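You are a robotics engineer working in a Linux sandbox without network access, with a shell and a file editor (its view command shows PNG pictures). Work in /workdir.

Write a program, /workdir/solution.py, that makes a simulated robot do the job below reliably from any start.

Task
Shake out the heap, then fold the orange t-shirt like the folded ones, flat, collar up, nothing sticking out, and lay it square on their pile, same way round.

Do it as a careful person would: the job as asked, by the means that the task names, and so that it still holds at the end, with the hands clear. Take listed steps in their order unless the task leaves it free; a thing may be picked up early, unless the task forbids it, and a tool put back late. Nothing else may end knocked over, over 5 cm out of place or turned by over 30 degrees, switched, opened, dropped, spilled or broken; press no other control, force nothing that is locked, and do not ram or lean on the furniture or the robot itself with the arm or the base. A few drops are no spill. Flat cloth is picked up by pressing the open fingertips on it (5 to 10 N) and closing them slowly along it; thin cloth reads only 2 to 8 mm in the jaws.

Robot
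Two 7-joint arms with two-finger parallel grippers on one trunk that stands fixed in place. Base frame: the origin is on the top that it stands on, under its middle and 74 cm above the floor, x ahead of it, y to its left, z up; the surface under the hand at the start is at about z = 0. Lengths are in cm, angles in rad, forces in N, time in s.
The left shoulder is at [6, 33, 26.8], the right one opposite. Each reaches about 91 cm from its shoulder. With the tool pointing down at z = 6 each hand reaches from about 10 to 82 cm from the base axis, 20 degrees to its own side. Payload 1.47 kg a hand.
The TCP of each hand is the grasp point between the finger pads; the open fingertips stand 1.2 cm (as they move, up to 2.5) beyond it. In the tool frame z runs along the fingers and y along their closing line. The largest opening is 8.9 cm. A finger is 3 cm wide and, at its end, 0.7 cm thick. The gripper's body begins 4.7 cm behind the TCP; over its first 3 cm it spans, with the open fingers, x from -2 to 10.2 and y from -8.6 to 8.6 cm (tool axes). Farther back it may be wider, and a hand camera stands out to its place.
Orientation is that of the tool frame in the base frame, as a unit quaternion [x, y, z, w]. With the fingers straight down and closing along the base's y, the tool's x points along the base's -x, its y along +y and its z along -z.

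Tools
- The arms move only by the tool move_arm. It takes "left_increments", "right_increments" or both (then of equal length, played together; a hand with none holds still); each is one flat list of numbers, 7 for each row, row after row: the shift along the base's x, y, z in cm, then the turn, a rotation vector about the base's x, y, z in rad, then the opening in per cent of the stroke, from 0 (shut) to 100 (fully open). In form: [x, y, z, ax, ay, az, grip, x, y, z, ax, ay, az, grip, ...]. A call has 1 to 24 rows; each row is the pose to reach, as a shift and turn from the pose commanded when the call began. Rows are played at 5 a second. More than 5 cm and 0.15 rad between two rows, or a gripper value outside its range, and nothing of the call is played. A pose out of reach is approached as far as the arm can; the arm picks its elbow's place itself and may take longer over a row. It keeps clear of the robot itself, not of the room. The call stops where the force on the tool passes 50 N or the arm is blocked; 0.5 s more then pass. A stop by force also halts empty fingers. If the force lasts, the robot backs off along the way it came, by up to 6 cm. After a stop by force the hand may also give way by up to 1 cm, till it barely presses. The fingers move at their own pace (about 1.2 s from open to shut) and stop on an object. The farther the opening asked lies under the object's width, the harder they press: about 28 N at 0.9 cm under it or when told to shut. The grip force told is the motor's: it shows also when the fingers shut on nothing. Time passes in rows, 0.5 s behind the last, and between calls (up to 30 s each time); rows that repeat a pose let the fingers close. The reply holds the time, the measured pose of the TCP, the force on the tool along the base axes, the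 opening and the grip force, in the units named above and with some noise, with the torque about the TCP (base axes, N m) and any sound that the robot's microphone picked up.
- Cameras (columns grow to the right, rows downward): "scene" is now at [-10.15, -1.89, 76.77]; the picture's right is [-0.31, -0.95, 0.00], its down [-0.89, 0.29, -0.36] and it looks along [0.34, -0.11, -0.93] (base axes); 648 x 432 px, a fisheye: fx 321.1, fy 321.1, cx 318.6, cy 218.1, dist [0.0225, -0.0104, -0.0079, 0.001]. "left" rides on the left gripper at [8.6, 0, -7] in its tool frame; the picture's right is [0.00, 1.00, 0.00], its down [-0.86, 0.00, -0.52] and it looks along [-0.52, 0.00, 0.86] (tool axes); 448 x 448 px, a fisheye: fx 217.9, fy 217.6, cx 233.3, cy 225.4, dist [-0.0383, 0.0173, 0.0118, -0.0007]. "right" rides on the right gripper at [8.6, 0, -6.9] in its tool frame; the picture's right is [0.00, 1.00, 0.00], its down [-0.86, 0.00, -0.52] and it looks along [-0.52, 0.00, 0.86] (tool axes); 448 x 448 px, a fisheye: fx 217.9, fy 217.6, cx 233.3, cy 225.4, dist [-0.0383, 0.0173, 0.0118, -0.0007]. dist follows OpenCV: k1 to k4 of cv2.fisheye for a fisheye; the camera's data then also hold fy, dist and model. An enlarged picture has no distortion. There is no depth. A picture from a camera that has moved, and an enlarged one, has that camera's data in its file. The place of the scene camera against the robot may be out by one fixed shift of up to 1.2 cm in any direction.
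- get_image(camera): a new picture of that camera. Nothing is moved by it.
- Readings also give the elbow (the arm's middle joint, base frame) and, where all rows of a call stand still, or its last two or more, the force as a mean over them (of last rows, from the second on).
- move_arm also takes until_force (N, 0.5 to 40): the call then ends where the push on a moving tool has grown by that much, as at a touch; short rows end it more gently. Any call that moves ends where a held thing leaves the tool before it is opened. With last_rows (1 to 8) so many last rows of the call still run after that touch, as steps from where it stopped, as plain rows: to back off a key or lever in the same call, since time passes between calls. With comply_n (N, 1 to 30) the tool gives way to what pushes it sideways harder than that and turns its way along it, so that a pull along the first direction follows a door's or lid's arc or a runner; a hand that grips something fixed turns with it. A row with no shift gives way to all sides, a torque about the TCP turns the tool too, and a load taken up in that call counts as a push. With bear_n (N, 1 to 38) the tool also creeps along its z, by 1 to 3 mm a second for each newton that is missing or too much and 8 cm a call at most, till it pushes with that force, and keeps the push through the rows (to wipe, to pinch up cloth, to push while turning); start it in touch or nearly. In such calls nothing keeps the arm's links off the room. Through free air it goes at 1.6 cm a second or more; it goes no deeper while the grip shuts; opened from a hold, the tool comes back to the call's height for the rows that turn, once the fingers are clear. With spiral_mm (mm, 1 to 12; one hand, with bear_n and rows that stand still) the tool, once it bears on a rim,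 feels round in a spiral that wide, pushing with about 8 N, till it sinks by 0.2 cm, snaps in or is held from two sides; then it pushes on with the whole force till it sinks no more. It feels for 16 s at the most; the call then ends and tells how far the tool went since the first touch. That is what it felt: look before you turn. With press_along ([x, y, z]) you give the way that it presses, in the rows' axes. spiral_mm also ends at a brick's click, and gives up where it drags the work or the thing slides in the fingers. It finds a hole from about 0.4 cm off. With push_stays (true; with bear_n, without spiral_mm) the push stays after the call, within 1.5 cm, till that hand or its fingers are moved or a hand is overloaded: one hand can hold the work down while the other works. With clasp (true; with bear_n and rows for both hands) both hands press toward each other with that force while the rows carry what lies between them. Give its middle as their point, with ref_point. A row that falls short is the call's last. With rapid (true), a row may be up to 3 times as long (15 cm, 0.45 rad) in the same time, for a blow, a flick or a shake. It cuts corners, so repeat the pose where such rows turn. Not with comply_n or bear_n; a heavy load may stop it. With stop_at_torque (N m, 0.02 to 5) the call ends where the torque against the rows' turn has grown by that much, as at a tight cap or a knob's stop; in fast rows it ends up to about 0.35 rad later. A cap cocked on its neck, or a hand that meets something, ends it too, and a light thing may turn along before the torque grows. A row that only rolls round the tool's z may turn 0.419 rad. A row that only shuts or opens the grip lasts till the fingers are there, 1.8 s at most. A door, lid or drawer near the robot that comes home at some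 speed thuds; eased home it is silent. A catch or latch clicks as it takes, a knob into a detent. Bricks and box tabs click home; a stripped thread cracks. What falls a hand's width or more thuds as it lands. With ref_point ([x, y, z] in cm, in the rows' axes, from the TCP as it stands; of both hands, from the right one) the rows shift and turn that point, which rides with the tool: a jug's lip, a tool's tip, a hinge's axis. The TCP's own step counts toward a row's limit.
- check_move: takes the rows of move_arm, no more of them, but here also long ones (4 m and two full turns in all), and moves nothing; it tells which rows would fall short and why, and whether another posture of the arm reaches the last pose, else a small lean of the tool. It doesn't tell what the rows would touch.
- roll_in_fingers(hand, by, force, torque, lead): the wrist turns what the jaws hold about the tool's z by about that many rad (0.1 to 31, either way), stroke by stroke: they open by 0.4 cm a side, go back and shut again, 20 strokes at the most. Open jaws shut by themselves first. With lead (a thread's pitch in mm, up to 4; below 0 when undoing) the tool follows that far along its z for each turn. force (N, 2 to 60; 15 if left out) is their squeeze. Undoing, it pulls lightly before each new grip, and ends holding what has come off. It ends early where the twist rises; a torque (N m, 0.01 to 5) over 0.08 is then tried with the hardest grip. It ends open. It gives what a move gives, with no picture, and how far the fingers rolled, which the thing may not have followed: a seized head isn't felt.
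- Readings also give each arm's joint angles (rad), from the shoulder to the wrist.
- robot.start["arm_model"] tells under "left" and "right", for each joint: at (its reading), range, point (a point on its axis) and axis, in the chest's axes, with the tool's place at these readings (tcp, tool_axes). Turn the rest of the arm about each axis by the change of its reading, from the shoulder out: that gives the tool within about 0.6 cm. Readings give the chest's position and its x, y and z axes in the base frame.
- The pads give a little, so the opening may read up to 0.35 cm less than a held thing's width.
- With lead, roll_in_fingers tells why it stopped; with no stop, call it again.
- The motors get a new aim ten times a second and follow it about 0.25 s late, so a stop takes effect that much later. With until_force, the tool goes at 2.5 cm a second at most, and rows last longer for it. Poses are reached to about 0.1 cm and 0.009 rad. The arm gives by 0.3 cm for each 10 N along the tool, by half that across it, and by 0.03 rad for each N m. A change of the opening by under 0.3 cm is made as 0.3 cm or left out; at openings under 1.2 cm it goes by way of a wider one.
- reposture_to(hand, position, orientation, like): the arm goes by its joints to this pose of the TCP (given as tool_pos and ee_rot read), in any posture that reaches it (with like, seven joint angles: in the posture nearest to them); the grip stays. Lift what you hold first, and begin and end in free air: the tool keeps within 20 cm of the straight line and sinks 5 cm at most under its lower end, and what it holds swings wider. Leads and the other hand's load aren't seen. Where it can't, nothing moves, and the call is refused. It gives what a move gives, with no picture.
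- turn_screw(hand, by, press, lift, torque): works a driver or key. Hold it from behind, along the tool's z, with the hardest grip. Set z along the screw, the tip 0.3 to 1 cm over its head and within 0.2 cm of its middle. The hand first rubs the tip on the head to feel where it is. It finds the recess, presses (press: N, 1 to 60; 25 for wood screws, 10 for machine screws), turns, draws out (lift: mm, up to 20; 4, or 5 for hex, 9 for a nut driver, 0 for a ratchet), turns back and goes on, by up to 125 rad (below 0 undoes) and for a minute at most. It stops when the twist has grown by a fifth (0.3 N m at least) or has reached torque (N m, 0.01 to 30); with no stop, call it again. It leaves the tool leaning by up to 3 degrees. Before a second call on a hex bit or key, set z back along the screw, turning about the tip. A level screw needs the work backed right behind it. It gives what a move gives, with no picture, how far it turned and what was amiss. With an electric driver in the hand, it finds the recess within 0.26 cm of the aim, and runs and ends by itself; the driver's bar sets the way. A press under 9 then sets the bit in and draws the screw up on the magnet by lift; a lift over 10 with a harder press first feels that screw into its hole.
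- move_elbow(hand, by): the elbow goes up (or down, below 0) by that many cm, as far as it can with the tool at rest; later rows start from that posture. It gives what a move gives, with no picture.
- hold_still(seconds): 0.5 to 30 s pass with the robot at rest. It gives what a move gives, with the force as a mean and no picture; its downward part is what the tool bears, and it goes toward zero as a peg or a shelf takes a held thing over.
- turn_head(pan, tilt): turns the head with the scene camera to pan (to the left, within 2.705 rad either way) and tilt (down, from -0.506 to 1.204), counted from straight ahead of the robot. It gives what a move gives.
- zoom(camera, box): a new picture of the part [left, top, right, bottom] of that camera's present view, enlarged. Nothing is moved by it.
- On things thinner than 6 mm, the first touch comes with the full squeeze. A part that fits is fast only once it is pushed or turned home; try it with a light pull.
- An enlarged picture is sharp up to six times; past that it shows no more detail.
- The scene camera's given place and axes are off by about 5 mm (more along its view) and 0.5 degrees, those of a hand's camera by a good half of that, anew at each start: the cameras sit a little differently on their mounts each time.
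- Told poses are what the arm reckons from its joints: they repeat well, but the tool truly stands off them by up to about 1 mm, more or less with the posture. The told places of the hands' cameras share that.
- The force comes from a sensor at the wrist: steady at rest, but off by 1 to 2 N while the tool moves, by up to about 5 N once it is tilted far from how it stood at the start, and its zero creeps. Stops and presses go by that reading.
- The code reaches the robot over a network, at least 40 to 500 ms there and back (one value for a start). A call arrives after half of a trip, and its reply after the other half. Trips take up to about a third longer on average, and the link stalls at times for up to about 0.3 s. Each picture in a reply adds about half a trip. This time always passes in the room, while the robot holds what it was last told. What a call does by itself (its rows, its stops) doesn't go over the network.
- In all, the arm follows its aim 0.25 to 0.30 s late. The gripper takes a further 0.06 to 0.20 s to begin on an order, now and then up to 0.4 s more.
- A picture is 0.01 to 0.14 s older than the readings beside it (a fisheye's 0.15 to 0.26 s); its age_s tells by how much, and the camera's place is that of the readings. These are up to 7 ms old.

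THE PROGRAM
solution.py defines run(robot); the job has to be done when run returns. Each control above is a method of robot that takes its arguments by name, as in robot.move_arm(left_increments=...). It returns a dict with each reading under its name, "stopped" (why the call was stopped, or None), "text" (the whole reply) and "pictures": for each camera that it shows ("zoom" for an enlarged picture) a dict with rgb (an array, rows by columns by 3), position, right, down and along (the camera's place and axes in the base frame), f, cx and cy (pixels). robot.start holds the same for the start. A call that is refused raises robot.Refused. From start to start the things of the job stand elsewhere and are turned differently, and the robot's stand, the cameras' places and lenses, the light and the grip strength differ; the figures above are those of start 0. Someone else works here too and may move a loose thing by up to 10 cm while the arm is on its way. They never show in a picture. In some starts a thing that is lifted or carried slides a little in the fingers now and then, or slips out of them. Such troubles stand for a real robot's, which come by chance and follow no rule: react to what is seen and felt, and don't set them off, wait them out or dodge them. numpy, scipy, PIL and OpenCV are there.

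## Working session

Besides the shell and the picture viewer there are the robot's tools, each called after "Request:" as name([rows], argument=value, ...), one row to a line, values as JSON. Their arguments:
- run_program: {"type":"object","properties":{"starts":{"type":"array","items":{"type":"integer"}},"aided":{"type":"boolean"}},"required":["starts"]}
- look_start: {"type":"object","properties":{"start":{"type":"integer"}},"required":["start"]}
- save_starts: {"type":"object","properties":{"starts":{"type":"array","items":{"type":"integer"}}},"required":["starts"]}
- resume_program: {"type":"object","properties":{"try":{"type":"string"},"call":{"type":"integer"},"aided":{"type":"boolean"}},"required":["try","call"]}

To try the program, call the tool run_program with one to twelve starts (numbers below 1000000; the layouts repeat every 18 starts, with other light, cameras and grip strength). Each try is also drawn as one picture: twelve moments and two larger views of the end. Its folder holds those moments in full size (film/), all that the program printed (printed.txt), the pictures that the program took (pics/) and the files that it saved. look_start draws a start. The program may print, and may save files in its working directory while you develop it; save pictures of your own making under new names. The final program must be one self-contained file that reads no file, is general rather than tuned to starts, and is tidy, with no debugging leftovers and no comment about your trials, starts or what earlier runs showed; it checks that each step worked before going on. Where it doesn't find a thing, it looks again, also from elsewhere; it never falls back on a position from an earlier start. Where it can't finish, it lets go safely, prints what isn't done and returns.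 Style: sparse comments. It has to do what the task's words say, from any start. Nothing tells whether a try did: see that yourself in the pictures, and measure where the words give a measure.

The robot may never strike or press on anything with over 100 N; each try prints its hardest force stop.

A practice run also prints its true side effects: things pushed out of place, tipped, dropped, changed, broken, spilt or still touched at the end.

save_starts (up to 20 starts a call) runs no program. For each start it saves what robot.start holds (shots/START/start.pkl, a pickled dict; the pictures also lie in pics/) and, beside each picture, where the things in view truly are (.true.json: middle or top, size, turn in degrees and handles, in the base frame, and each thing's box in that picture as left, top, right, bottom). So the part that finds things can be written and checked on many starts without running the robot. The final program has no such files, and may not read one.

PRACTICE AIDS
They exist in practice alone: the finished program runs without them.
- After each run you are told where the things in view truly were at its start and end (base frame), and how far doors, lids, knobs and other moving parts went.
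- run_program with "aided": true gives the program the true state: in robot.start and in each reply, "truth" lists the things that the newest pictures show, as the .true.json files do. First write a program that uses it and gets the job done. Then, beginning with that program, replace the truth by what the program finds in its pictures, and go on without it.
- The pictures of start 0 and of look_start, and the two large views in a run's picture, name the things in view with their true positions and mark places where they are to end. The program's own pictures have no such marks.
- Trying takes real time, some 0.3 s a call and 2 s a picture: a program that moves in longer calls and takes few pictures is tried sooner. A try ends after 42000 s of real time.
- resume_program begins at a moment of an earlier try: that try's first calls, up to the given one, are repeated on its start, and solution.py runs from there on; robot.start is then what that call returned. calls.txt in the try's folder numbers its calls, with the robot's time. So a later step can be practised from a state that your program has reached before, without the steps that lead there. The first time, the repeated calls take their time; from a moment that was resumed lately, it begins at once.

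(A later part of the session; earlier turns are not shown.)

```bash
cd /workdir; cat dev/shape.py dev/log.py dev/exp3.py
```

```text
HALF = np.array([(0, 0), (18.25, 0), (18.25, 29.7), (22.1, 28.1), (28.1, 38.1), (15.5, 46.0), (6.3, 50.3), (3.5, 49.1), (0, 48.8)])
SIDE_SEAM, LENGTH, CUFF = HALF[1, 0], HALF[:, 1].max(), HALF[3:5].mean(0)
COLLAR_TO_DAISY = 18.2
SHAKE = (6, -5, -5, 6) * 2 + (0,)
SPREAD = (0, 0, 18), (0.8, 0.2, 36), (1.6, 0.4, 55), (2.6, 0.6, 75), (3.8, 0.8, 98), (3.8, 3.5, 98)


def wipe(length):
    return (0, 0, 50), (length, 0, 50), (length, 3, 50)


def trace(poly, step=1.0):
    """Evenly spaced points round a closed polygon."""
    poly = np.vstack([poly, poly[:1]])
    s = np.r_[0, np.cumsum(np.linalg.norm(np.diff(poly, axis=0), axis=1))]
    return np.stack([np.interp(np.arange(0, s[-1], step), s, c) for c in poly.T], -1)


SHIRT = trace(np.vstack([HALF, HALF[-2:0:-1] * [-1, 1]]))


def sample(image, p):
    c, r = np.moveaxis(np.round(to_px(p)).astype(int), -1, 0)
    return image[np.clip(r, 0, ROWS - 1), np.clip(c, 0, COLS - 1)]


def paint(poly):
    return cv2.fillPoly(np.zeros((ROWS, COLS), np.uint8), [np.round(to_px(poly)).astype(np.int32)], 1) > 0


def centre(mask):
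    return GRID[mask].mean(0)


class Frame:
    """Axes on the table: b along the direction `turn`, a across it."""

    def __init__(self, origin, turn):
        self.lay(origin, turn)

    def lay(self, origin, turn):
        self.o, self.turn = np.asarray(origin, float), turn
        self.v = heading(turn)
        self.u = -perp(self.v)

    def at(self, a, b):
        return self.o + np.multiply.outer(a, self.u) + np.multiply.outer(b, self.v)

    def of(self, p):
        return np.stack([(p - self.o) @ self.u, (p - self.o) @ self.v], -1)

    def fit(self, model, edge, blind):
        """The frame that lays the model on the edge, and each model point's miss (0 where hidden)."""
        tree, f = cKDTree(edge), self
        for soft in np.repeat((4, 2, 1, 0.6), 8):
            p = f.at(*model.T)
            d, i = tree.query(p)
            w = ~sample(blind, p) / (1 + (d / soft) ** 2) ** 2 + 1e-9
            cp, cq = np.average(p, 0, w), np.average(edge[i], 0, w)
            a, b = p - cp, edge[i] - cq
            t = np.arctan2(w @ (a[:, 0] * b[:, 1] - a[:, 1] * b[:, 0]), w @ (a * b).sum(1))
            f = Frame(cq + (f.o - cp) * np.cos(t) + perp(f.o - cp) * np.sin(t), f.turn + t)
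        p = f.at(*model.T)
        return f, tree.query(p)[0] * ~sample(blind, p)


class View:
    """A picture laid out on the plane at height z, and what in it is cloth or robot."""

    def __init__(self, pic, z, inset, margin=0.5):
        rgb, eye = top_view(pic, z), np.asarray(pic["position"])
        ground = eye[:2] + (GRID - eye[:2]) * eye[2] / (eye[2] - z)
        self.seen = morph(rgb.max(2) > 8, cv2.MORPH_ERODE, 0.4) & (sample(inset, ground) > margin)
        r0, y0 = wood_level(rgb, self.seen)
        self.red, yellow = chroma(rgb)
        orange = morph(self.seen & (rgb[..., 0] > 14) & (self.red > r0 + 0.21), cv2.MORPH_OPEN, 0.3)
        bright = self.seen & (rgb[..., 1] > 0.7 * np.median(rgb[self.seen & ~orange, 1]))
        white = self.seen & (rgb[..., 1] > 70) & (self.red + yellow < r0 + y0 - 0.2)
        self.robot = morph(morph(white & ~ndimage.binary_fill_holes(orange), cv2.MORPH_OPEN, 2), cv2.MORPH_DILATE, 1)
        ink = bright & (white | (self.red - yellow > r0 - y0 + 0.15)) & morph(orange, cv2.MORPH_DILATE, 2.5) & ~self.robot
        self.cloth = ndimage.binary_fill_holes(orange | morph(orange | ink, cv2.MORPH_OPEN, 0.6))

    def daisy(self, mask):
        """Middle of the print on a piece of cloth, if it shows."""
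        within = morph(ndimage.binary_fill_holes(morph(mask, cv2.MORPH_CLOSE, 1)), cv2.MORPH_ERODE, 0.6)
        pale = (self.red < np.median(self.red[mask]) - 0.27) & within
        found = blobs(morph(ndimage.binary_fill_holes(pale), cv2.MORPH_OPEN, 1), 6)
        return centre(found[0]) if found else None

    def piece(self, p):
        """The piece of cloth nearest to a point, and its print."""
        found = blobs(self.cloth, 100)
        if not found:
            return None, None
        mask = min(found, key=lambda m: np.linalg.norm(centre(m) - p))
        return mask, self.daisy(mask)


class Packet(Frame):
    """A folded shirt: the origin is its middle and b runs from the collar to the fold."""

    def __init__(self, mask, spot):
        hull = paint(cv2.convexHull(outline(mask).astype(np.float32))[:, 0])
        mask = mask | hull & (np.linalg.norm(GRID - spot, axis=-1) < 10)  # the lettering can pass for table
        edge = trace(outline(mask), 0.3)
        turn = -np.radians(cv2.minAreaRect(to_px(edge).astype(np.float32))[2])
        o = centre(mask)
        turn += np.round(wrap(angle(spot - o) - turn) / (PI / 2)) * PI / 2
        for _ in range(3):
            self.lay(o, turn)
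            ab, at, slope = self.of(edge), np.zeros((2, 2)), []
            for axis in (0, 1):
                for k, sign in enumerate((-1, 1)):
                    t, d = ab[(sign * ab[:, axis] > 0) & (np.abs(ab[:, 1 - axis]) < 0.75 * np.abs(ab[:, 1 - axis]).max())].T[[1 - axis, axis]]
                    at[axis, k] = np.median(d)
                    slope.append(np.polyfit(t, d, 1)[0] * (2 * axis - 1))
            o, turn = self.at(*at.mean(1)), turn + np.median(slope)
        self.lay(o, turn)
        self.size = at[:, 1] - at[:, 0]
        beyond = (np.abs(self.of(edge)) - self.size / 2).max(1)
        self.bulge, self.dent, self.spot = beyond.max(), -np.percentile(beyond, 8), self.of(spot)


class Rim:
    """The outline of a crumpled shirt: its convex corners, and where a stitched hem runs along it."""
    STEP = 0.25

    def __init__(self, mask, pic):
        self.edge = edge = ndimage.gaussian_filter1d(trace(outline(mask), self.STEP), 1.5, axis=0, mode="wrap")
        chord = lambda n: (edge - np.roll(edge, n, 0)) / (np.linalg.norm(edge - np.roll(edge, n, 0), axis=1, keepdims=True) + 1e-6)
        inward = (chord(4) - chord(-4))[:, ::-1] * [-0.5, 0.5]
        inward *= 1 if sample(mask, edge + inward).mean() > 0.5 else -1
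        across = edge[:, None] + inward[:, None] * np.arange(0.6, 2.35, 0.1)[:, None]
        uv = project(pic, np.dstack([across, np.full(across.shape[:2], 0.4)])).astype(np.float32)
        shade = cv2.remap(np.log(pic["rgb"][..., 0].astype(np.float32) + 5), uv[..., 0], uv[..., 1], cv2.INTER_LINEAR)
        shade = ndimage.gaussian_filter1d(shade, 2, axis=0, mode="wrap")
        line = (np.minimum(shade[:, :-8], shade[:, 8:]) - shade[:, 4:-4]).max(1)
        self.stitched = ndimage.median_filter(line, 15, mode="wrap") > 0.04
        self.out = chord(16) + chord(-16)
        self.sharp = sharp = np.linalg.norm(self.out, axis=1) * ((self.out * inward).sum(1) < 0)
        self.corners = np.flatnonzero((sharp == ndimage.maximum_filter1d(sharp, 33, mode="wrap")) & (sharp >= min(0.65, 0.8 * sharp.max())))

    def run(self, i, n):
        """The longest stitched stretch within n steps from point i."""
        labels, _ = ndimage.label(self.stitched[(i + np.sign(n) * np.arange(abs(n))) % len(self.edge)])
        return np.bincount(labels)[1:].max(initial=0) * self.STEP

    def on_hem(self, i):
        """Whether a stitched edge longer than a cuff ends at this corner."""
        return max(self.run(i, 70), self.run(i, -70)) > 14

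    def hem(self, i, j):
        """How much of the straight edge between two corners is bottom hem."""
        half = len(self.edge) // 2
        n, d = (j - i + half) % len(self.edge) - half, np.linalg.norm(self.edge[i] - self.edge[j])
        run = self.run(i, n)
        return run / d if 24 < d < 39.5 and abs(n) * self.STEP < 1.25 * d and run > 14 else 0


import os, re, sys, pickle, json
LOG = open("log.txt", "w")


def log(*a):
    print(*a, file=LOG, flush=True)


def MODEL(robot):
    return robot.start.get("arm_model") or ARM_MODEL


class Logged:
    def __init__(self, robot):
        self.robot, self.start, self.Refused = robot, robot.start, robot.Refused
        self.t0, self.n, self.clock, self.truth = time.time(), 0, robot.start["clock"], robot.start.get("truth")

    def __getattr__(self, name):
        def call(**kw):
            t = time.time()
            r = getattr(self.robot, name)(**kw)
            self.n += 1
            self.truth = r.get("truth", self.truth)
            extra = [l for l in r["text"].split("\n") if not re.match(r"(clock|left_|right_|chest|head pan|left joints|right joints|taken|[\d.]+ times)", l)]
            c = r.get("clock", self.clock)
            who = sys._getframe(1)
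            while who.f_code.co_name in ("play", "go", "fast", "call", "<lambda>"):
                who = who.f_back
            s = f"#{self.n} {who.f_code.co_name}:{name} t={c:.1f} (+{c - self.clock:.1f}, real {time.time() - t:.0f}/{time.time() - self.t0:.0f})"
            if "left_tool_pos" in r:
                for h in HANDS:
                    s += f" | {h[0]} {np.round(r[h + '_tool_pos'], 1).tolist()} F{np.round(r[h + '_ft_force']).astype(int).tolist()} o{r[h + '_opening']} g{r[h + '_grasp_force']:.0f} j3={r[h + '_joint angles'][2]:.1f}"
            log(s, " / ".join(extra)[:260], "STOP" if r.get("stopped") else "")
            self.clock = c
            return r
        return call


def start_no():
    return int(re.search(r"start(\d+)", os.getcwd()).group(1))


ARM_MODEL = {'left': {'at': [0.67544, -0.32987, -0.27, 2.17154, -0.09041, 1.28997, -2.69933], 'range': [[-3.05433, 3.05433], [-2.02458, 2.05949], [-3.05433, 3.05433], [-0.05236, 3.15905], [-3.05433, 3.05433], [-1.65806, 3.10669], [-3.05433, 3.05433]], 'point': [[6.0, 33.0, 0.0], [6.0, 33.0, 0.0], [-1.41, 38.93, 27.72], [3.21, 37.03, 29.36], [35.15, 22.6, 27.28], [35.15, 22.6, 27.28], [42.01, 19.33, 17.58]], 'axis': [[0.0, 0.0, -1.0], [0.6252, 0.7804, 0.0], [0.2528, -0.2025, -0.9461], [0.4056, 0.91, -0.0864], [-0.8675, 0.413, 0.2772], [0.4299, 0.9029, 0.0003], [-0.0001, -0.0003, 1.0]], 'slides': [False, False, False, False, False, False, False], 'tcp': [42.01, 19.34, 2.6], 'tool_axes': [[-1.0, 0.0022, -0.0001], [0.0022, 1.0, 0.0003], [0.0001, 0.0003, -1.0]]}, 'right': {'at': [1.39173, -0.56235, -0.84544, 2.20313, -0.42185, 1.35438, -2.41623], 'range': [[-3.05433, 3.05433], [-2.02458, 2.05949], [-3.05433, 3.05433], [-0.05236, 3.15905], [-3.05433, 3.05433], [-1.65806, 3.10669], [-3.05433, 3.05433]], 'point':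 [[6.0, -33.0, 0.0], [6.0, -33.0, 0.0], [3.22, -48.37, 24.79], [7.61, -46.17, 26.65], [35.87, -25.34, 26.21], [35.87, -25.34, 26.21], [41.56, -20.3, 16.51]], 'axis': [[0.0, 0.0, 1.0], [-0.984, 0.1781, 0.0], [-0.095, -0.5247, 0.846], [-0.5401, 0.741, 0.399], [0.7307, 0.6481, -0.2146], [-0.6638, 0.748, -0.001], [0.0008, -0.0006, -1.0]], 'slides': [False, False, False, False, False, False, False], 'tcp': [41.57, -20.31, 1.53], 'tool_axes': [[-1.0, -0.0005, -0.0008], [-0.0005, 1.0, -0.0006], [0.0008, -0.0006, -1.0]]}}


P = {}
COUNT = [0]


def dev_look(J, pic):
    COUNT[0] += 1
    cv2.imwrite(f"look{COUNT[0]:02d}.png", top_view(pic, 0.4)[20:400, 60:680, ::-1])
    log("look", COUNT[0], J.mask is not None and round(area(J.mask)), J.robot.truth and {k: v for k, v in J.robot.truth[0].items() if k in ("own_corners", "neck", "lies_open", "top_z")})


def dev_snap(J, hands):
    for h in hands:
        J.robot.get_image(camera=h)


def dev_zoom(J, p, z):
    u, v = project(J.scene, vec(p, z)).astype(int)
    J.robot.zoom(camera="scene", box=[max(int(u) - 90, 0), max(int(v) - 90, 0), int(u) + 90, int(v) + 90])


def dev_pairs(J, rim, corners, pairs):
    im = cv2.imread(f"look{COUNT[0]:02d}.png")
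    px = lambda p: (to_px(p) - [60, 20]).astype(int)
    for p in rim.edge[rim.stitched][::3]:
        cv2.circle(im, px(p), 1, (0, 255, 255), -1)
    for i in corners:
        cv2.line(im, px(rim.edge[i]), px(rim.edge[i] + unit(rim.out[i]) * 3), (255, 0, 0), 2)
    if pairs:
        best = max(pairs, key=lambda k: k[0])
        for p, _ in best[2]:
            cv2.circle(im, px(p), 6, (0, 255, 0) if best[1] else (255, 255, 255), 2)
    cv2.imwrite(f"look{COUNT[0]:02d}.png", im)


VARIANTS = {
    217: dict(half=1), 220: dict(half=1), 222: dict(half=1), 226: dict(half=1), 235: dict(half=2), 238: dict(half=2), 240: dict(half=2), 244: dict(half=2),
    198: dict(half=1, again=1), 215: dict(half=1, again=1), 218: dict(half=2, again=1), 219: dict(half=2, again=1),
}
for v in VARIANTS.values():
    v["limit"] = 10000


def run(robot):
    P.update(VARIANTS.get(start_no(), {}))
    log("P", P)
    J = Job(Logged(robot))
    t0, misses = time.time(), 0
    try:
        for h in HANDS:
            J.reset_arm(h)
        J.survey()
        for n in range(P.get("steps", 30)):
            if time.time() - t0 > P.get("limit", 10000) and not J.laid:
                J.look()
                log("TIME")
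                break
            try:
                if J.step(afresh=misses >= 3):
                    log("DONE", n, round(time.time() - t0))
                    dev_zoom(J, J.pile.o, 4)
                    log("end", J.robot.truth)
                    if not P.pop("again", 0):
                        return
                    J.frame, J.folded = None, ()
                    J.shake_one(J.pile.at(0, 4.4), J.pile.v, J.height + 1.5)
                misses = 0
            except Retry as e:
                log("RETRY", e)
                misses += 1
                J.recover()
                if misses >= 6:
                    break
        log("left", J.robot.truth)
    except Exception:
        import traceback
        log(traceback.format_exc())
```

```bash
cd /workdir; sed -n 1,270p dev/work.py
```

```text
class Retry(Exception):
    """A step went wrong: let go, look again and carry on from what is seen."""


class Job:
    def __init__(self, robot):
        self.robot, self.arms = robot, Arms(robot)
        self.shift, self.pile, self.pans = np.zeros(2), None, [0, 0.25, -0.25, 0.5, 0]
        self.frame, self.folded, self.hem, self.laid = None, (), 0, False
        self.held, self.hold, self.shakes, self.swaps, self.trust = [], None, 0, 0, False
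        self.rest = {}

    # Seeing

    def zoom(self, points):
        uv = project(self.scene, np.c_[points - self.shift, np.zeros(len(points))])
        box = [*np.maximum(uv.min(0), 0), *np.minimum(uv.max(0), self.scene["rgb"].shape[1::-1])]
        pic = self.robot.zoom(camera="scene", box=[int(v) for v in box])["pictures"]["zoom"]
        return {**pic, "position": pic["position"] + vec(self.shift, 0)}

    def overview(self):
        return self.zoom(np.array([(5, 35), (5, -45), (self.far + 2, self.left - 8), (self.far + 2, self.right), (30, self.right), (25, self.left - 8)]))

    def hand_picture(self, h):
        """A hand camera's picture with the fingers blacked out."""
        pic = self.robot.get_image(camera=h)["pictures"][h]
        v, u = np.mgrid[:pic["rgb"].shape[0], :pic["rgb"].shape[1]]
        du, dv = (u - pic["cx"]) / pic["f"], (v - pic["cy"]) / pic["f"]
        clear = (dv < 0.05 + np.clip(np.abs(du) - 0.45, 0, 0.25)) & (np.hypot(du, dv) < 0.98)
        return {**pic, "rgb": pic["rgb"] * clear[..., None]}

    def from_above(self, points):
        pics = []
        for p in points:
            self.arms.fast({"left": [(vec(p - [5, 0], 29), PI, None, PLUMB)]}, hold=2)
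            pics.append(self.hand_picture("left"))
        self.park(["left"], 0)
        return pics

    def set_table(self):
        self.inset, self.far, self.left, self.right = find_table(top_view({**self.scene, "position": self.scene["position"] + vec(self.shift, 0)}, 0))

    def survey(self):
        """Turns the head to a view not tried yet and finds the table and the pile in it."""
        while self.pans:
            self.robot.turn_head(pan=self.pans.pop(0), tilt=1.1)
            self.scene = self.robot.get_image(camera="scene")["pictures"]["scene"]
            self.set_table()
            if self.find_pile():
                return True
        return False

    def find_pile(self):
        """Measures the pile with the left hand's camera and sets the scene camera right by its print."""
        scene = self.overview()
        view = View(scene, 3, self.inset)
        boxy = lambda m: area(m) / np.prod(cv2.minAreaRect(outline(m).astype(np.float32))[1])
        fits = boxy if self.pile is None else lambda m: -np.linalg.norm(centre(m) - self.pile.o)
        found = [m for m in blobs(view.cloth, 300) if area(m) < 750 and boxy(m) > 0.8 and view.daisy(m) is not None]
        if not found:
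            return False
        p = centre(max(found, key=fits))
        pics = self.from_above([p - [0, 6], p + [0, 6]])
        piece = lambda pic, z: View(pic, z, self.inset).piece(p)
        spots = [piece(pic, z)[1] for z in (2, 6) for pic in pics]
        if any(spot is None for spot in spots):
            return False
        low, high = (spots[0] - spots[1])[1], (spots[2] - spots[3])[1]
        share = low / (low - high)
        height, spot = 2 + 4 * share, spots[0] + (spots[2] - spots[0]) * share
        pile = Packet(np.logical_and(*(piece(pic, height - 1)[0] for pic in pics)), spot)
        if self.pile and np.abs(np.r_[pile.size - self.pile.size, height - self.height]).max() > 1.5:
            return False
        self.pile, self.height, self.half = pile, height, pile.size[0] / 2 + P.get("wider", 0.2)
        error = spot - piece(scene, self.height)[1]
        self.shift = self.shift + error
        self.set_table()
        self.pile_mask = piece({**scene, "position": scene["position"] + vec(error, 0)}, 0.4)[0]
        log("pile", self.pile.o, np.degrees(self.pile.turn) + 90, self.pile.size, self.height, "shift", self.shift, "table", self.far, self.left, self.right)  #dev
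        return True

    def look(self):
        """Finds the shirt on the table; measures the pile anew if that has been moved."""
        self.view = view = View(pic := self.overview(), 0.4, self.inset)
        bare = self.pile_mask & view.seen & ~view.cloth & ~morph(view.robot, cv2.MORPH_DILATE, 2)
        if area(morph(bare, cv2.MORPH_OPEN, 0.4)) > 10 and self.find_pile():
            self.view = view = View(pic := self.overview(), 0.4, self.inset)
        pile, self.by_pile = (morph(self.pile_mask, cv2.MORPH_DILATE, cm) for cm in (1.5, 3.2))
        self.blind = morph(~view.seen | pile, cv2.MORPH_DILATE, 0.8) | view.robot
        found = blobs(morph(view.cloth & ~pile, cv2.MORPH_OPEN, 0.6), 130)
        self.mask = found[0] if found else None
        dev_look(self, pic)  #dev

    def register(self, points):
        """Where the hands' cameras see the cloth round their points, against the last look."""
        n, m, cloth = 14 * PPC, 4 * PPC, self.view.cloth
        edge = cv2.GaussianBlur(morph(cloth, cv2.MORPH_GRADIENT, 1).astype(np.float32), (0, 0), PPC) + 0.1
        shifts = (m - np.stack(np.mgrid[:2 * m + 1, :2 * m + 1], -1)) / PPC
        scores = {}
        for h, p in points.items():
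            near = View(self.hand_picture(h), 0.4, self.inset, 1.0)
            w = np.exp(-((GRID - p) ** 2).sum(-1) / 72) * edge * ~self.blind
            c, r = np.round(to_px(p)).astype(int) + n + m
            cut = lambda a, k: np.pad(a.astype(np.float32), n + m)[r - k:r + k + 1, c - k:c + k + 1]
            agree = cv2.matchTemplate(cut((2.0 * near.cloth - 1) * near.seen, n + m), cut((2.0 * cloth - 1) * w, n), cv2.TM_CCORR)
            scores[h] = agree / (cv2.matchTemplate(cut(near.seen, n + m), cut(w, n), cv2.TM_CCORR) + 1e-3)
        best = lambda score, about, pull: shifts.reshape(-1, 2)[np.argmax(score - pull * ((shifts - about) ** 2).sum(-1))]
        both = np.mean(list(scores.values()), 0)
        common = best(both, 0, 0.012)
        log("register", common, round(float(both.max()), 2), {h: (best(s, common, 0.04), round(float(s.max()), 2)) for h, s in scores.items()})  #dev
        self.trust = not self.trust and (both.max() < 0.65 or np.linalg.norm(common) > 2.6)
        if self.trust:
            raise Retry("the shirt is not where it was seen")
        return {h: best(score, common, 0.04) for h, score in scores.items()}

    # Hands

    def park_pose(self, h):
        return np.array([29, 46 * SIDE[h], 28.0]), PI * SIDE[h]

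    def gate(self, points):
        """Way points that keep the hands off their arms' bases without bringing them together."""
        out = 21 - min(p[0] for p in points.values())
        return {h: [np.array([p[0] + out * (p[0] < 45), p[1], max(p[2], 14)])] * int(out > 3) for h, p in points.items()}

    def park(self, hands=HANDS, lift=10):
        A = self.arms
        up = {h: A.pos(h) - A.rot(h).apply(UP * lift * (A.pos(h)[2] < 25)) for h in hands}
        A.fast({h: [(p,) for p in [up[h]] * 2 * (lift > 0) + via] + [(*self.park_pose(h), 50, PLUMB)] for h, via in self.gate(up).items()})
        for h in hands:
            if np.abs(self.rest[h] - A.r[h + "_joint angles"]).max() > 0.6 or np.linalg.norm(A.pos(h) - self.park_pose(h)[0]) > 2:
                self.reset_arm(h)

    def reset_arm(self, h):
        self.arms.reposture(h, *self.park_pose(h))
        self.rest[h] = np.array(self.arms.r[h + "_joint angles"])

    def move(self, ways, **kw):
        """A move with cloth in the hands. A way point out of reach is left out."""
        A = self.arms
        while not A.go(ways, **kw) and "until_force" not in kw:
            k = np.argmin(sum(np.linalg.norm([point[0] - A.pos(h) for point in way], axis=1) for h, way in ways.items()))
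            ways = {h: way[k + 1:] for h, way in ways.items()}
            if A.r["stopped"] or not all(ways.values()):
                raise Retry("a move was cut short")
        if not all(A.holds(h) for h in ways):
            raise Retry("the cloth slipped out")

    def pinch(self, grasps, grip, z=0.0):
        """grasps: hand -> (point, yaw, lean). Takes the cloth there and gives the fingertips' places."""
        A = self.arms
        above = {h: vec(p, z + 12) for h, (p, _, _) in grasps.items()}
        via = self.gate(above)
        if not A.fast({h: [(q, yaw, grip, lean) for q in via[h] + [above[h]]] for h, (_, yaw, lean) in grasps.items()}, hold=1):
            raise Retry("a hand did not get there")
        d = dict.fromkeys(grasps, 0) if z else self.register({h: g[0] for h, g in grasps.items()})
        if not A.go({h: [(vec(p + d[h], z + touch_height(grip, lean) + 0.4),)] for h, (p, _, lean) in grasps.items()}, step=3):
            raise Retry("a hand did not get down")
        A.go({h: [(None,)] * (3 + int(2 * z)) + [(None, None, 0)] for h in grasps}, bear_n=7)
        if not all(A.holds(h) for h in grasps):
            raise Retry("the fingers missed the cloth")
        if any(A.r[h + "_opening"] > 2.2 for h in grasps):
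            A.go({h: [(None, None, grip)] for h in grasps})
            raise Retry("the fingers caught more than the shirt")
        return {h: A.pos(h) for h in grasps}

    def grasp(self, h, p, closing, like=PI, also=(), twist=0.0):
        """Point, yaw and lean of a pinch. The jaws twist off the closing direction where that spares lean."""
        A, points, tries = self.arms, [vec(q, z) for q in (p, *also) for z in (0, 12)], []
        for t in twist * np.linspace(-1, 1, 5):
            line = heading(angle(closing) + t)
            lean = A.lean_for(h, points, line)
            cost = np.linalg.norm(lean) + 0.35 * abs(t) - 0.2 * min(0, *(A.slack(h, q, lean) for q in points))
            tries.append((cost, (p, A.yaw_for(h, p, line, like), lean)))
        return min(tries, key=lambda option: option[0])[1]

    def let_go(self, ways, steps):
        """Opens the hands along their ways, so that each held edge falls flat. steps: (along, up, grip)."""
        A = self.arms
        A.go({h: [(A.pos(h) + vec(way * d, z), None, grip) for d, z, grip in steps] for h, way in ways.items()}, step=2.1)
        self.park(list(ways))

    def share(self, p, q):
        """Which hand takes which point, so that the arms keep apart, and how well."""
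        def room(points):
            l, r = (np.linspace(self.arms.chain[h].point[0, :2], points[h], 12) for h in HANDS)
            stretch = max(np.linalg.norm(line[-1] - line[0]) for line in (l, r))
            return np.linalg.norm(l[:, None] - r, axis=-1).min() - 3 * max(stretch - 74, 0)
        points = max(({"left": p, "right": q}, {"left": q, "right": p}), key=room)
        return points, room(points)

    def on_table(self, p, way, margin=1.2):
        """The first point from p along a way that lies this far inside the table's edge."""
        return next((q for q in p + np.outer(np.arange(0, 12, 0.25), way) if sample(self.inset, q) > margin), p)

    # Folding

    def turn_over(self, at, arcs, way, release, pull=0.0):
        """Carries a held edge over a fold line. arcs: hand -> (distance to that line, rise, final height)."""
        A, ways = self.arms, {h: [] for h in at}
        if pull > 0:
            at = {h: p - vec(way * pull, 0) for h, p in at.items()}
            ways = {h: [(p + UP,)] for h, p in at.items()}
        for t in np.linspace(0, 1, 7)[1:]:
            s = 0.3 * (1 - np.cos(PI * t)) + 0.4 * t
            for h, (reach, rise, z) in arcs.items():
                ways[h].append((at[h] + vec(way * 2 * reach * s, z * t + rise * np.sin(PI * t)),))
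        try:
            self.move(ways, step=3 + max(arcs.values())[0] / 20, hold=1)
        except Retry:
            over = all((A.pos(h) - at[h])[:2] @ way > arcs[h][0] for h in at)
            A.go({h: [ways[h][-1] if over else (at[h] + UP,)] for h in at})
            self.let_go(dict.fromkeys(at, way if over else -way), release)
            raise
        self.let_go(dict.fromkeys(at, way), release)

    def extent(self, f, s, b, most):
        """How far out to one side the cloth reaches at b."""
        a = np.arange(14, most + 0.1, 0.1)
        return a[sample((self.mask | self.blind) & ~self.by_pile, f.at(s * a, b))].max(initial=14)

    def fold_side(self, f, s):
        grip, depth, way = 55, 3.0, -s * f.u
        gap = grip * STROKE
        free = lambda p: sample(self.inset, p) > 2.2 and p[0] > 16
        low = next((b for b in np.arange(4 + f.hem, 14, 0.25) if free(f.at(s * SIDE_SEAM, b))), 14)
        edges = (CUFF[1], CUFF[0]), (low, SIDE_SEAM + 1)
        at_cuff, at_hem = (f.at(s * (self.extent(f, s, b, most) - depth + gap / 2), b) for b, most in edges)
        points, _ = self.share(at_cuff, at_hem)
        reach = {h: s * f.of(p)[0] - gap / 2 - self.half for h, p in points.items()}
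        arcs = {h: (reach[h], max(0.7 * reach[h], 4.2), P.get("side_z", 1.3) + 0.7 * (p is at_cuff) * len(self.folded)) for h, p in points.items()}
        pull = 0 if self.folded or f.v[0] > 0 else np.clip(f.at(0, 42)[1] * np.sign(way[1]) - 1, 0, 6)
        at = self.pinch({h: self.grasp(h, p, way, also=[p - way * pull, p + way * 2 * reach[h]], twist=0.6) for h, p in points.items()}, grip)
        self.frame, self.folded = Frame(f.o - way * (gap / 2 + pull), f.turn), (*self.folded, s)
        self.turn_over(at, arcs, way, wipe(4.5), pull)

    def fold_half(self, f):
        depth, both = P.get("half_depth", 6.1), np.array([-8, 8])
        gap = depth + 0.7
        free = lambda p: sample(self.inset, p) > 1.2 and p[0] > (9.6 if abs(p[1]) > 4 else 10.7)
        b = next((b for b in np.arange(LENGTH - depth, 38, -0.5) if all(map(free, f.at(both, b + gap / 2)))), 38)
        points, _ = self.share(*f.at(both, b + gap / 2))
        at = self.pinch({h: self.grasp(h, p, f.v, 1.6 * PI) for h, p in points.items()}, gap / STROKE)
        self.frame, self.hem, reach = Frame(f.at(0, gap / 2), f.turn), f.hem, b - P.get("crease", 24.1) - f.hem / 2
        release = {0: wipe(LENGTH - b + 0.5), 1: SPREAD, 2: SPREAD[:-1] + ((3.8, 2.2, 98), (LENGTH - b + 1.5, 2.6, 98))}[P.get("half", 1)]
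        self.turn_over(at, dict.fromkeys(at, (reach, 0.8 * reach, P.get("half_z", 2.0))), -f.v, release)

    def tow(self, k):
        """Tows the folded shirt by its fold until it lies the same way round as the pile, handy for both arms."""
        h, grip, radius = "right", 60, P.get("radius", 17)
        turn = wrap(self.pile.turn - k.turn - 0.7) + 0.7
        p = k.at(0, k.size[1] / 2 - P.get("tow_depth", 3) + grip * STROKE / 2)
        start = p - k.v * radius
        goal = np.array([min(self.far - 7, 52) - radius, -7])
        first = start + k.v * np.clip((goal - start) @ k.v, 2, 30)
        goal = goal if abs(turn) > 1 else first + np.clip(goal - first, -4, 4)
        path = [(first + (goal - first) * t + heading(k.turn + turn * t) * radius, turn * t) for t in np.linspace(0, 1, 2 + int(abs(turn) / 0.125))]
        _, yaw, _ = grasp = self.grasp(h, p, k.v, PI + turn / 2)
        at = self.pinch({h: grasp}, grip)[h]
        self.move({h: [(at + vec(q - p, P.get("tow_lift", 1.0)), yaw + t) for q, t in path]}, step=3.5, turn=0.14, hold=1)
        self.let_go({h: heading(k.turn + turn)}, wipe(2))

    def carry(self, k):
        """Hangs the folded shirt from the corners of its open end and lays it on the pile, fold first."""
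        A, pile = self.arms, self.pile
        under = LENGTH - self.hem - 1.3 - COLLAR_TO_DAISY - (k.size[1] / 2 - k.spot[1])
        depth = np.clip(k.size[1] - under + 4.2, 5.2, 7.3)  # deep enough to catch the hem underneath
        log("depth", round(depth, 1))  #dev
```

```bash
cd /workdir; sed -n 270,530p dev/work.py
```

```text
        log("depth", round(depth, 1))  #dev
        grip, across, drop = min((depth + 1.5) / STROKE, 98), k.size[0] / 2 - 2.4, k.size[1] - 1 - depth
        points = {h: k.at(-SIDE[h] * across, depth - k.size[1] / 2 - grip * STROKE / 2) for h in HANDS}
        like = {"left": 1.6 * PI, "right": 0.7 * PI}
        grasps = {h: (p, A.yaw_for(h, p, k.v, like[h]), vec(k.v * 0.3 * (h == "right"), 0)) for h, p in points.items()}
        at = self.pinch(grasps, grip)
        across = np.linalg.norm((at["left"] - at["right"])[:2]) / 2

        def pose(h, f, b, z, tilt):
            _, yaw, lean = grasps[h]
            turn = wrap(f.turn - k.turn)
            yaw, lean = split(Rot.from_rotvec(vec(f.u * tilt, 0)) * Rot.from_rotvec(UP * turn) * down(yaw, lean), yaw + turn)
            p = vec(f.at(-SIDE[h] * across, b), z + 0.45 * (h == "right" and z < self.height + 4))
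            return p, yaw, None, A.lean_for(h, [p, p - vec(4 * f.v, 0)], f.u, lean)

        b0, high = k.of((at["left"] + at["right"])[:2] / 2)[1], self.height + drop + 4
        steps = [(b0 + 3, 8.5, 0), (b0 + 14, drop, 0.4), (b0 + 17, high + 1, 0.6)]
        self.move({h: [pose(h, k, *step) for step in steps] for h in HANDS}, step=4.2)
        end = depth - k.size[1] / 2 + P.get("end", -1.1)
        start = end + drop + P.get("over", 1.5)
        self.move({h: [pose(h, pile, start, high - 1, 1.0)] for h in HANDS}, step=3.5, hold=2)
        self.laid = True
        steps = [(start - 4, drop - 2, 0.9), (end + 6, 7, 0.45), (end + 2, 3, 0.3), (end, 1.8, 0.25)]
        self.move({h: [pose(h, pile, b, self.height + z, tilt) for b, z, tilt in steps] for h in HANDS}, step=3, hold=1)
        self.let_go(dict.fromkeys(HANDS, -pile.v), SPREAD)

    # Shaking out

    def hanging(self, x, top, below=0):
        """How far the cloth hangs down in the plane at x, and whether the print, this far below the hands, faces the robot."""
        y = np.mean([self.arms.pos(h)[1] for h in HANDS if self.arms.holds(h)])
        pic = self.zoom(np.array([(x - 5, y + 25), (x - 5, y - 25), (x + 80, y)]))
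        found = blobs(View(pic, 0, self.inset).cloth & ~morph(self.pile_mask, cv2.MORPH_DILATE, 2), 8)
        cx, _, cz = pic["position"]
        nearest = GRID[found[0]][:, 0].min() if found else self.far
        drop = top - cz * (1 - (x - cx) / (nearest - cx))
        ys, zs = np.meshgrid(np.arange(-9, 9, 0.2) + y, top - below + np.arange(-9, 7, 0.2))
        uv = project(pic, np.dstack([np.full_like(ys, x), ys, zs])).astype(np.float32)
        red = chroma(cv2.remap(pic["rgb"], uv[..., 0], uv[..., 1], cv2.INTER_LINEAR))[0]
        pale = (red < np.median(red) - 0.3).mean()
        log("hanging", round(drop, 1), "pale", round(pale, 3))  #dev
        return float(np.clip(drop, 18, top - 3)), pale > 0.025

    def shake_one(self, p, out, z=0.0):
        """Hangs the shirt from one hand, shakes it and draws it out along the table."""
        A = self.arms
        h = "right" if 18 < np.linalg.norm(p - A.chain["right"].point[0, :2]) < 68 else "left"
        at = self.pinch({h: self.grasp(h, p, out)}, 60, z)[h]
        x, y, top = min(38, self.far - 20), min(self.pile.o[1] - 26, 10), 62
        az = A.azimuth(h, (x, y))
        lean = vec(-perp(heading(az)) * 0.9, 0)
        self.move({h: [(at + UP * (14 + 3 * z),), ((x, y, top), az + SIDE[h] * PI, None, lean)]}, step=9, turn=0.3, rapid=True)
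        self.move({h: [((x, y, top + dz),) for dz in SHAKE]}, step=13, rapid=True, hold=1)
        drop, _ = self.hanging(x, top)
        run = min(drop + 8, 52 if h == "right" else y + 20)
        steps = [(0, drop + 2, 0.7), (8, drop - 3, 0.6), (run, 2, 0)]
        self.move({h: [((x, y - s, z), None, None, lean * k) for s, z, k in steps]}, step=7, turn=0.3, rapid=True)
        self.held = [A.pos(h)[:2]]
        self.let_go({h: np.array([0, -1])}, wipe(3))

    def landing(self, collar_far, hem_least, room):
        """The frame in which the shirt is to lie, on the table and clear of the pile."""
        edge = self.pile.at(-self.pile.size[0] / 2 * np.sign(self.pile.u[1]), np.array([-0.5, 0.5]) * self.pile.size[1])
        if collar_far:
            o = np.clip(self.far - LENGTH, 9, 14), -2
            return Frame(o, next((t for t in np.arange(0, -0.4, -0.02) if Frame(o, t).at(-CUFF[0] - 3, 40)[1] < edge[:, 1].max() - 2), -0.4))
        room = max(room, 24 if edge[:, 0].min() > 34 else 30)
        return Frame((np.clip(self.far - 1, hem_least, 62), min(-3, edge[:, 1].min() - room)), PI)

    def shake_two(self, ends, hold):
        """Stretches the shirt between two points, shakes it and lays it out; by the hem or the shoulders, face down."""
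        A, x, top = self.arms, 34, 55
        points, _ = self.share(*(p for p, _ in ends))
        out = {h: next(o for q, o in ends if q is p) for h, p in points.items()}
        turn = wrap(PI / 2 - angle(points["left"] - points["right"]))
        grasps = {h: self.grasp(h, p, out[h], PI - (0.9 + SIDE[h] * (A.azimuth(h, p) + turn)) / 2, twist=0.4) for h, p in points.items()}
        at = self.pinch(grasps, 55)
        span = np.linalg.norm(at["left"] - at["right"]) / 2 - 1
        f = Frame((x, self.landing(False, 0, 0).o[1]), PI)

        def pose(h, f, b, z, tilt):
            away = 1 if f.v[0] < 0 else -1
            p = vec(f.at(away * SIDE[h] * span, b), z)
            lean = A.lean_for(h, [p, p + vec(-3 * f.v, 2)], f.u if z > 10 else f.v, vec(f.u * tilt, 0))
            return p, grasps[h][1] + turn + angle(-away * f.v), None, lean

        self.move({h: [(at[h] + UP * 10,), pose(h, f, 0, top, -0.4)] for h in HANDS}, step=9, turn=0.3, rapid=True)
        self.move({h: [(A.pos(h) + [0, SIDE[h] * (31 - span), 0],)] for h in HANDS}, step=1.3, until_force=2.5)
        span = (A.pos("left") - A.pos("right"))[1] / 2 - 0.3
        self.move({h: [(pose(h, f, 0, top, -0.4)[0] + UP * dz,) for dz in SHAKE] for h in HANDS}, step=13, turn=0.3, rapid=True, hold=2)
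        by_hem = hold == "hem"
        line, length = (4, 47.8) if by_hem else (43, 45)
        drop, toward = self.hanging(x, top, 29.6 if by_hem else 12.9)
        log("span", round(2 * span, 1), hold)  #dev
        toward = P.pop("toward", toward)  #dev
        if hold and drop > length - 6 and span < SIDE_SEAM + 0.5:
            self.frame, self.hold = self.landing(toward == by_hem, 59.3 if by_hem else 56, span + 9), hold
            f = Frame(self.frame.at(0, line), self.frame.turn + PI * (not by_hem))
            start, drop, tilt = length + 1 if toward else min(length + 1, f.o[0] - 8), length, 0.2 * (not toward)
        else:
            near = np.clip(56 - drop, 11, 22)
            f = Frame((min(self.far - 8, near + 11 + drop), self.landing(False, 0, span + 9).o[1]), PI)
            start, tilt = f.o[0] - near, 0.2
        steps = [(start, drop + 4, 0.4), (start - 5, drop - 2.5, 0.4), (4, 4.5, tilt), (0, P.get("lay_z", 0.7), tilt)]
        self.move({h: [pose(h, f, *step) for step in steps] for h in HANDS}, step=5.5, turn=0.3, rapid=True, hold=1)
        self.held = [A.pos(h)[:2] for h in HANDS]
        jaws = {h: heading(A.yaw[h] + PI / 2) for h in HANDS}
        self.let_go({h: d * np.sign(d @ ((0, 0.7 * SIDE[h]) - f.v)) for h, d in jaws.items()}, wipe(4.5))

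    def inside(self, p, out, depth):
        """A grasp at an edge that faces `out`."""
        return self.on_table(p - unit(out) * depth, -unit(out)), unit(out)

    def other_end(self, edge):
        """The hold by the shoulders after one by the hem, and the other way round."""
        start = Frame(centre(self.mask) - self.frame.v * 26, self.frame.turn)
        f, _ = start.fit(SHIRT, edge, self.blind)
        f = f if abs(wrap(f.turn - start.turn)) < 0.4 else start
        hold, (a, b), (out_a, out_b) = ("shoulders", P.get("shoulder", (14.5, 48)), (0.45, 0.89)) if self.hold == "hem" else ("hem", (SIDE_SEAM, -1), (0, -1))
        ab, ends = f.of(edge), []
        for s in (-1, 1):
            i = (np.linalg.norm(ab - (s * a, b), axis=1) + 5 * np.maximum((15.3 if hold == "hem" else 13.3) - s * ab[:, 0], 0)).argmin()
            ends.append(self.inside(edge[i] - f.u * s * 2 * (hold == "hem"), f.u * s * out_a + f.v * out_b, 0.5))
        return [(300, hold, ends)] * int(np.linalg.norm(ends[0][0] - ends[1][0]) > 25)

    def shake_out(self):
        """Takes the shirt by its hem if that shows, by its shoulders next, else by the corners that promise to open it most."""
        edge = outline(self.mask)
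        rim = Rim(self.mask, self.zoom(np.array([edge.min(0) - 2, edge.max(0) + 2, edge[edge[:, 0].argmin()]])))
        at, mid = rim.edge, centre(self.mask)
        off_arms = np.all([np.linalg.norm(at - chain.point[0, :2], axis=1) > 16 for chain in self.arms.chain.values()], 0)
        free = off_arms & ~sample(self.by_pile, at) & (at[:, 0] + 1.3 * np.maximum(np.abs(at[:, 1]) - 3, 0) > 10) & (at[:, 0] > 5)
        corners = [i for i in rim.corners if free[i]] or list(rim.corners)
        fresh = lambda i: all(np.linalg.norm(at[i] - q) > 12 for q in self.held)
        pairs = self.other_end(at[free]) if self.hold and self.swaps < 3 and area(self.mask) > 1200 else []
        self.swaps = (self.swaps + 1) * len(pairs)
        for i, j in combinations(corners, 2):
            d, along = np.linalg.norm(at[i] - at[j]), unit(at[j] - at[i])
            hem = rim.hem(i, j) * (fresh(i) or fresh(j))
            if d < (26 if hem else 28) or self.share(at[i], at[j])[1] < 15:
                continue
            score = min(d, 45) + sum(24 * fresh(c) + 10 * rim.sharp[c] + 12 * rim.on_hem(c) for c in (i, j)) + 150 * hem
            side = perp(along) * np.sign(perp(along) @ (at[i] - mid))
            ends = [self.inside(at[c] + along * s * min(d / 2 - 13, 2), side, 0.4) if hem else self.inside(at[c], rim.out[c], 1.2) for c, s in ((i, 1), (j, -1))]
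            pairs.append((min(score, 299), "hem" if hem else None, ends))
        dev_pairs(self, rim, corners, pairs)  #dev
        self.frame, self.folded, self.hold = None, (), None
        if pairs and area(self.mask) > (450 if self.held else 700):
            _, hold, ends = max(pairs, key=lambda pair: pair[0])
            self.held = [p for p, _ in ends]
            self.shake_two(ends, hold)
        else:
            i = max(corners, key=lambda c: np.linalg.norm(at[c] - mid) + 3 * rim.sharp[c] + 10 * fresh(c) + 0.3 * max(rim.run(c, 60), rim.run(c, -60)) - 0.3 * at[c, 0])
            self.held = [at[i]]
            self.shake_one(*self.inside(at[i], rim.out[i], 1.6))
        self.shakes += 1

    # What to do next

    def match(self, folded):
        """The shirt's frame if it lies flat and face down with these sides folded in."""
        edge, fits = outline(self.mask), []
        for hem in (0, 1.5, 3):
            model = np.c_[np.clip(SHIRT[:, 0], -self.half if -1 in folded else -99, self.half if 1 in folded else 99), np.maximum(SHIRT[:, 1], hem)]
            mid = Frame((10, 0), 0).of(centre(paint(Frame((10, 0), 0).at(*model.T))))
            turns = [self.frame.turn] if folded else np.arange(8) * PI / 4
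            for start in [Frame(centre(self.mask) - Frame((0, 0), t).at(*mid), t) for t in turns] + [self.frame] * bool(folded):
                f, miss = start.fit(model, edge, self.blind)
                f.hem = hem
                fits.append((np.minimum(miss, 3).mean() + 0.04 * hem, f, miss, model))
        _, f, miss, model = min(fits, key=lambda fit: fit[0])
        shape = paint(f.at(*model.T))
        off = (miss[(np.abs(model[:, 0]) < SIDE_SEAM - 3) | (model[:, 1] < 25)] > 1.5).mean()
        over = area(self.mask & ~morph(shape, cv2.MORPH_DILATE, 1.5))
        sleeve = min([self.extent(f, s, CUFF[1], CUFF[0]) for s in (-1, 1) if s not in folded], default=CUFF[0])
        torso = shape & (np.abs(f.of(GRID)[..., 0]) < SIDE_SEAM) & ~self.blind
        bare = 1 - self.mask[torso].mean()
        ease = 1 if folded else np.clip((self.shakes - 4) / 5, 0, 1)
        log("match", folded, f.o.round(1), round(f.turn, 2), "hem", f.hem, "off", round(off, 2), "over", over, "sleeve", round(sleeve, 1), "bare", round(bare, 3), "ease", ease)  #dev
        handy = abs(f.v[1]) < 0.55 and sample(self.inset, f.at(0, np.array([6.5, LENGTH - 6]))).min() > 0
        flat = off < 0.12 + 0.1 * ease and over < 40 and (folded or sleeve > 16.5 and bare < 0.06 + 0.04 * ease)
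        if handy and flat and self.view.daisy(self.mask) is None:
            return f

    def neat(self, k):
        log("packet", k.o.round(1), round(k.turn, 2), k.size.round(1), "bulge", round(k.bulge, 1), "dent", round(k.dent, 1), "spot", k.spot.round(1), "D", round(k.spot[1] + k.size[1] / 2, 1))  #dev
        overhang = 5 * (sample(self.inset, k.at(0, -k.size[1] / 2)) < 1.5)
        width, length = k.size - (2 * self.half, LENGTH / 2 - 0.7)
        return abs(width) < 3 and -3 - overhang < length < 3 and max(k.bulge, k.dent, abs(k.spot[0])) < 2.8

    def check_pile(self):
        """Whether the shirt lies square on the pile, with nothing sticking out."""
        mask, spot = View(self.from_above([self.pile.o])[0], self.height + 2, self.inset).piece(self.pile.o)
        if spot is None:
            return False
        top = Packet(mask, spot)
        offset, turn = self.pile.of(top.o), wrap(top.turn - self.pile.turn)
        beyond = np.abs(offset) + np.abs(top.size - self.pile.size) / 2
        log("on pile", offset.round(1), round(turn, 2), "beyond", beyond.round(1))  #dev
        self.neat(top)  #dev
        return beyond.max() < 2.3 and abs(turn) < 0.12 and top.bulge < 1.7 and abs(top.spot[0]) < 2 and 1.5 < top.spot[1] < 6.5

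    def step(self, afresh=False):
        """Does the next step for the shirt as it lies now. Tells whether the job is done."""
        laid, self.laid = self.laid, False
        if laid and self.check_pile():
            return True
        self.look()
        if self.mask is None or laid and area(self.mask) < 300:
            return self.search(laid)
        if afresh:
            return self.shake_out()
        spot = self.view.daisy(self.mask)
        if len(self.folded) == 2 and spot is not None and self.neat(k := Packet(self.mask, spot)):
            near = k.at(0, -k.size[1] / 2)
            handy = abs(wrap(self.pile.turn - k.turn)) < 0.45 and 22 < near[0] < 46 and -16 < near[1] < 8
            return self.carry(k) if handy else self.tow(k)
        for folded in dict.fromkeys((self.folded, self.folded[:-1])):
            if f := self.match(folded):
                if not folded and P.get("force") and P["force"].pop(0):  #dev
                    break  #dev
                self.frame, self.folded, self.held, self.hold = f, folded, [], None
                if len(folded) == 2:
                    return self.fold_half(f)
                return self.fold_side(f, -folded[0] if folded else 1 if f.u[1] * (f.at(0, 42)[1] - 0.5) < 0 else -1)
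        self.shake_out()

    def search(self, laid):
        """No shirt shows on the table: lifts it off the pile if it lies there, else looks from elsewhere."""
        mask, spot = View(self.from_above([self.pile.o])[0], self.height, self.inset).piece(self.pile.o)
        if mask is not None and (laid or spot is None or area(mask) > 1.15 * self.pile.size.prod() or np.linalg.norm(self.pile.of(spot) - self.pile.spot) > 1.5):
            self.frame, self.folded, self.hold = None, (), None
            return self.shake_one(centre(mask) if spot is None else spot, self.pile.v, self.height + 1.5)
        if not self.survey():
            raise LookupError("the shirt is nowhere to be seen")

    def withdraw(self, hands):
        """Opens the hands, moves them up and away from each other and parks them."""
        A = self.arms
        apart = A.pos("left") - A.pos("right")
        away = unit(vec(apart, 0)) * np.clip(30 - np.linalg.norm(apart), 0, 16) / len(hands)
        up = {h: A.pos(h) + UP * 10 * (A.pos(h)[2] < 25) for h in hands}
        A.go({h: [(None, None, 50), (up[h] + SIDE[h] * away / 3,), (up[h] + SIDE[h] * away,)] for h in hands})
        self.park(hands, 0)

    def recover(self):
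        """Lays down on the table whatever the hands still hold, and clears the view."""
        A = self.arms
        high = [h for h in HANDS if A.holds(h) and A.pos(h)[2] > 4.5]
        if len(high) < 2:
            self.withdraw([h for h in HANDS if h not in high])
        if high:
            mid = np.mean([A.pos(h) for h in high], 0)
            over = np.array([np.clip(mid[0], 30, self.far - 18), np.clip(mid[1], -25, self.pile.o[1] - 38), max(mid[2], 28)]) - mid
            A.go({h: [(A.pos(h) + over * UP,), (A.pos(h) + over,)] for h in high})
            A.go({h: [(vec(A.pos(h) + [8, 0, 0], 4), None, None, PLUMB)] for h in high})
            self.withdraw(high)
```

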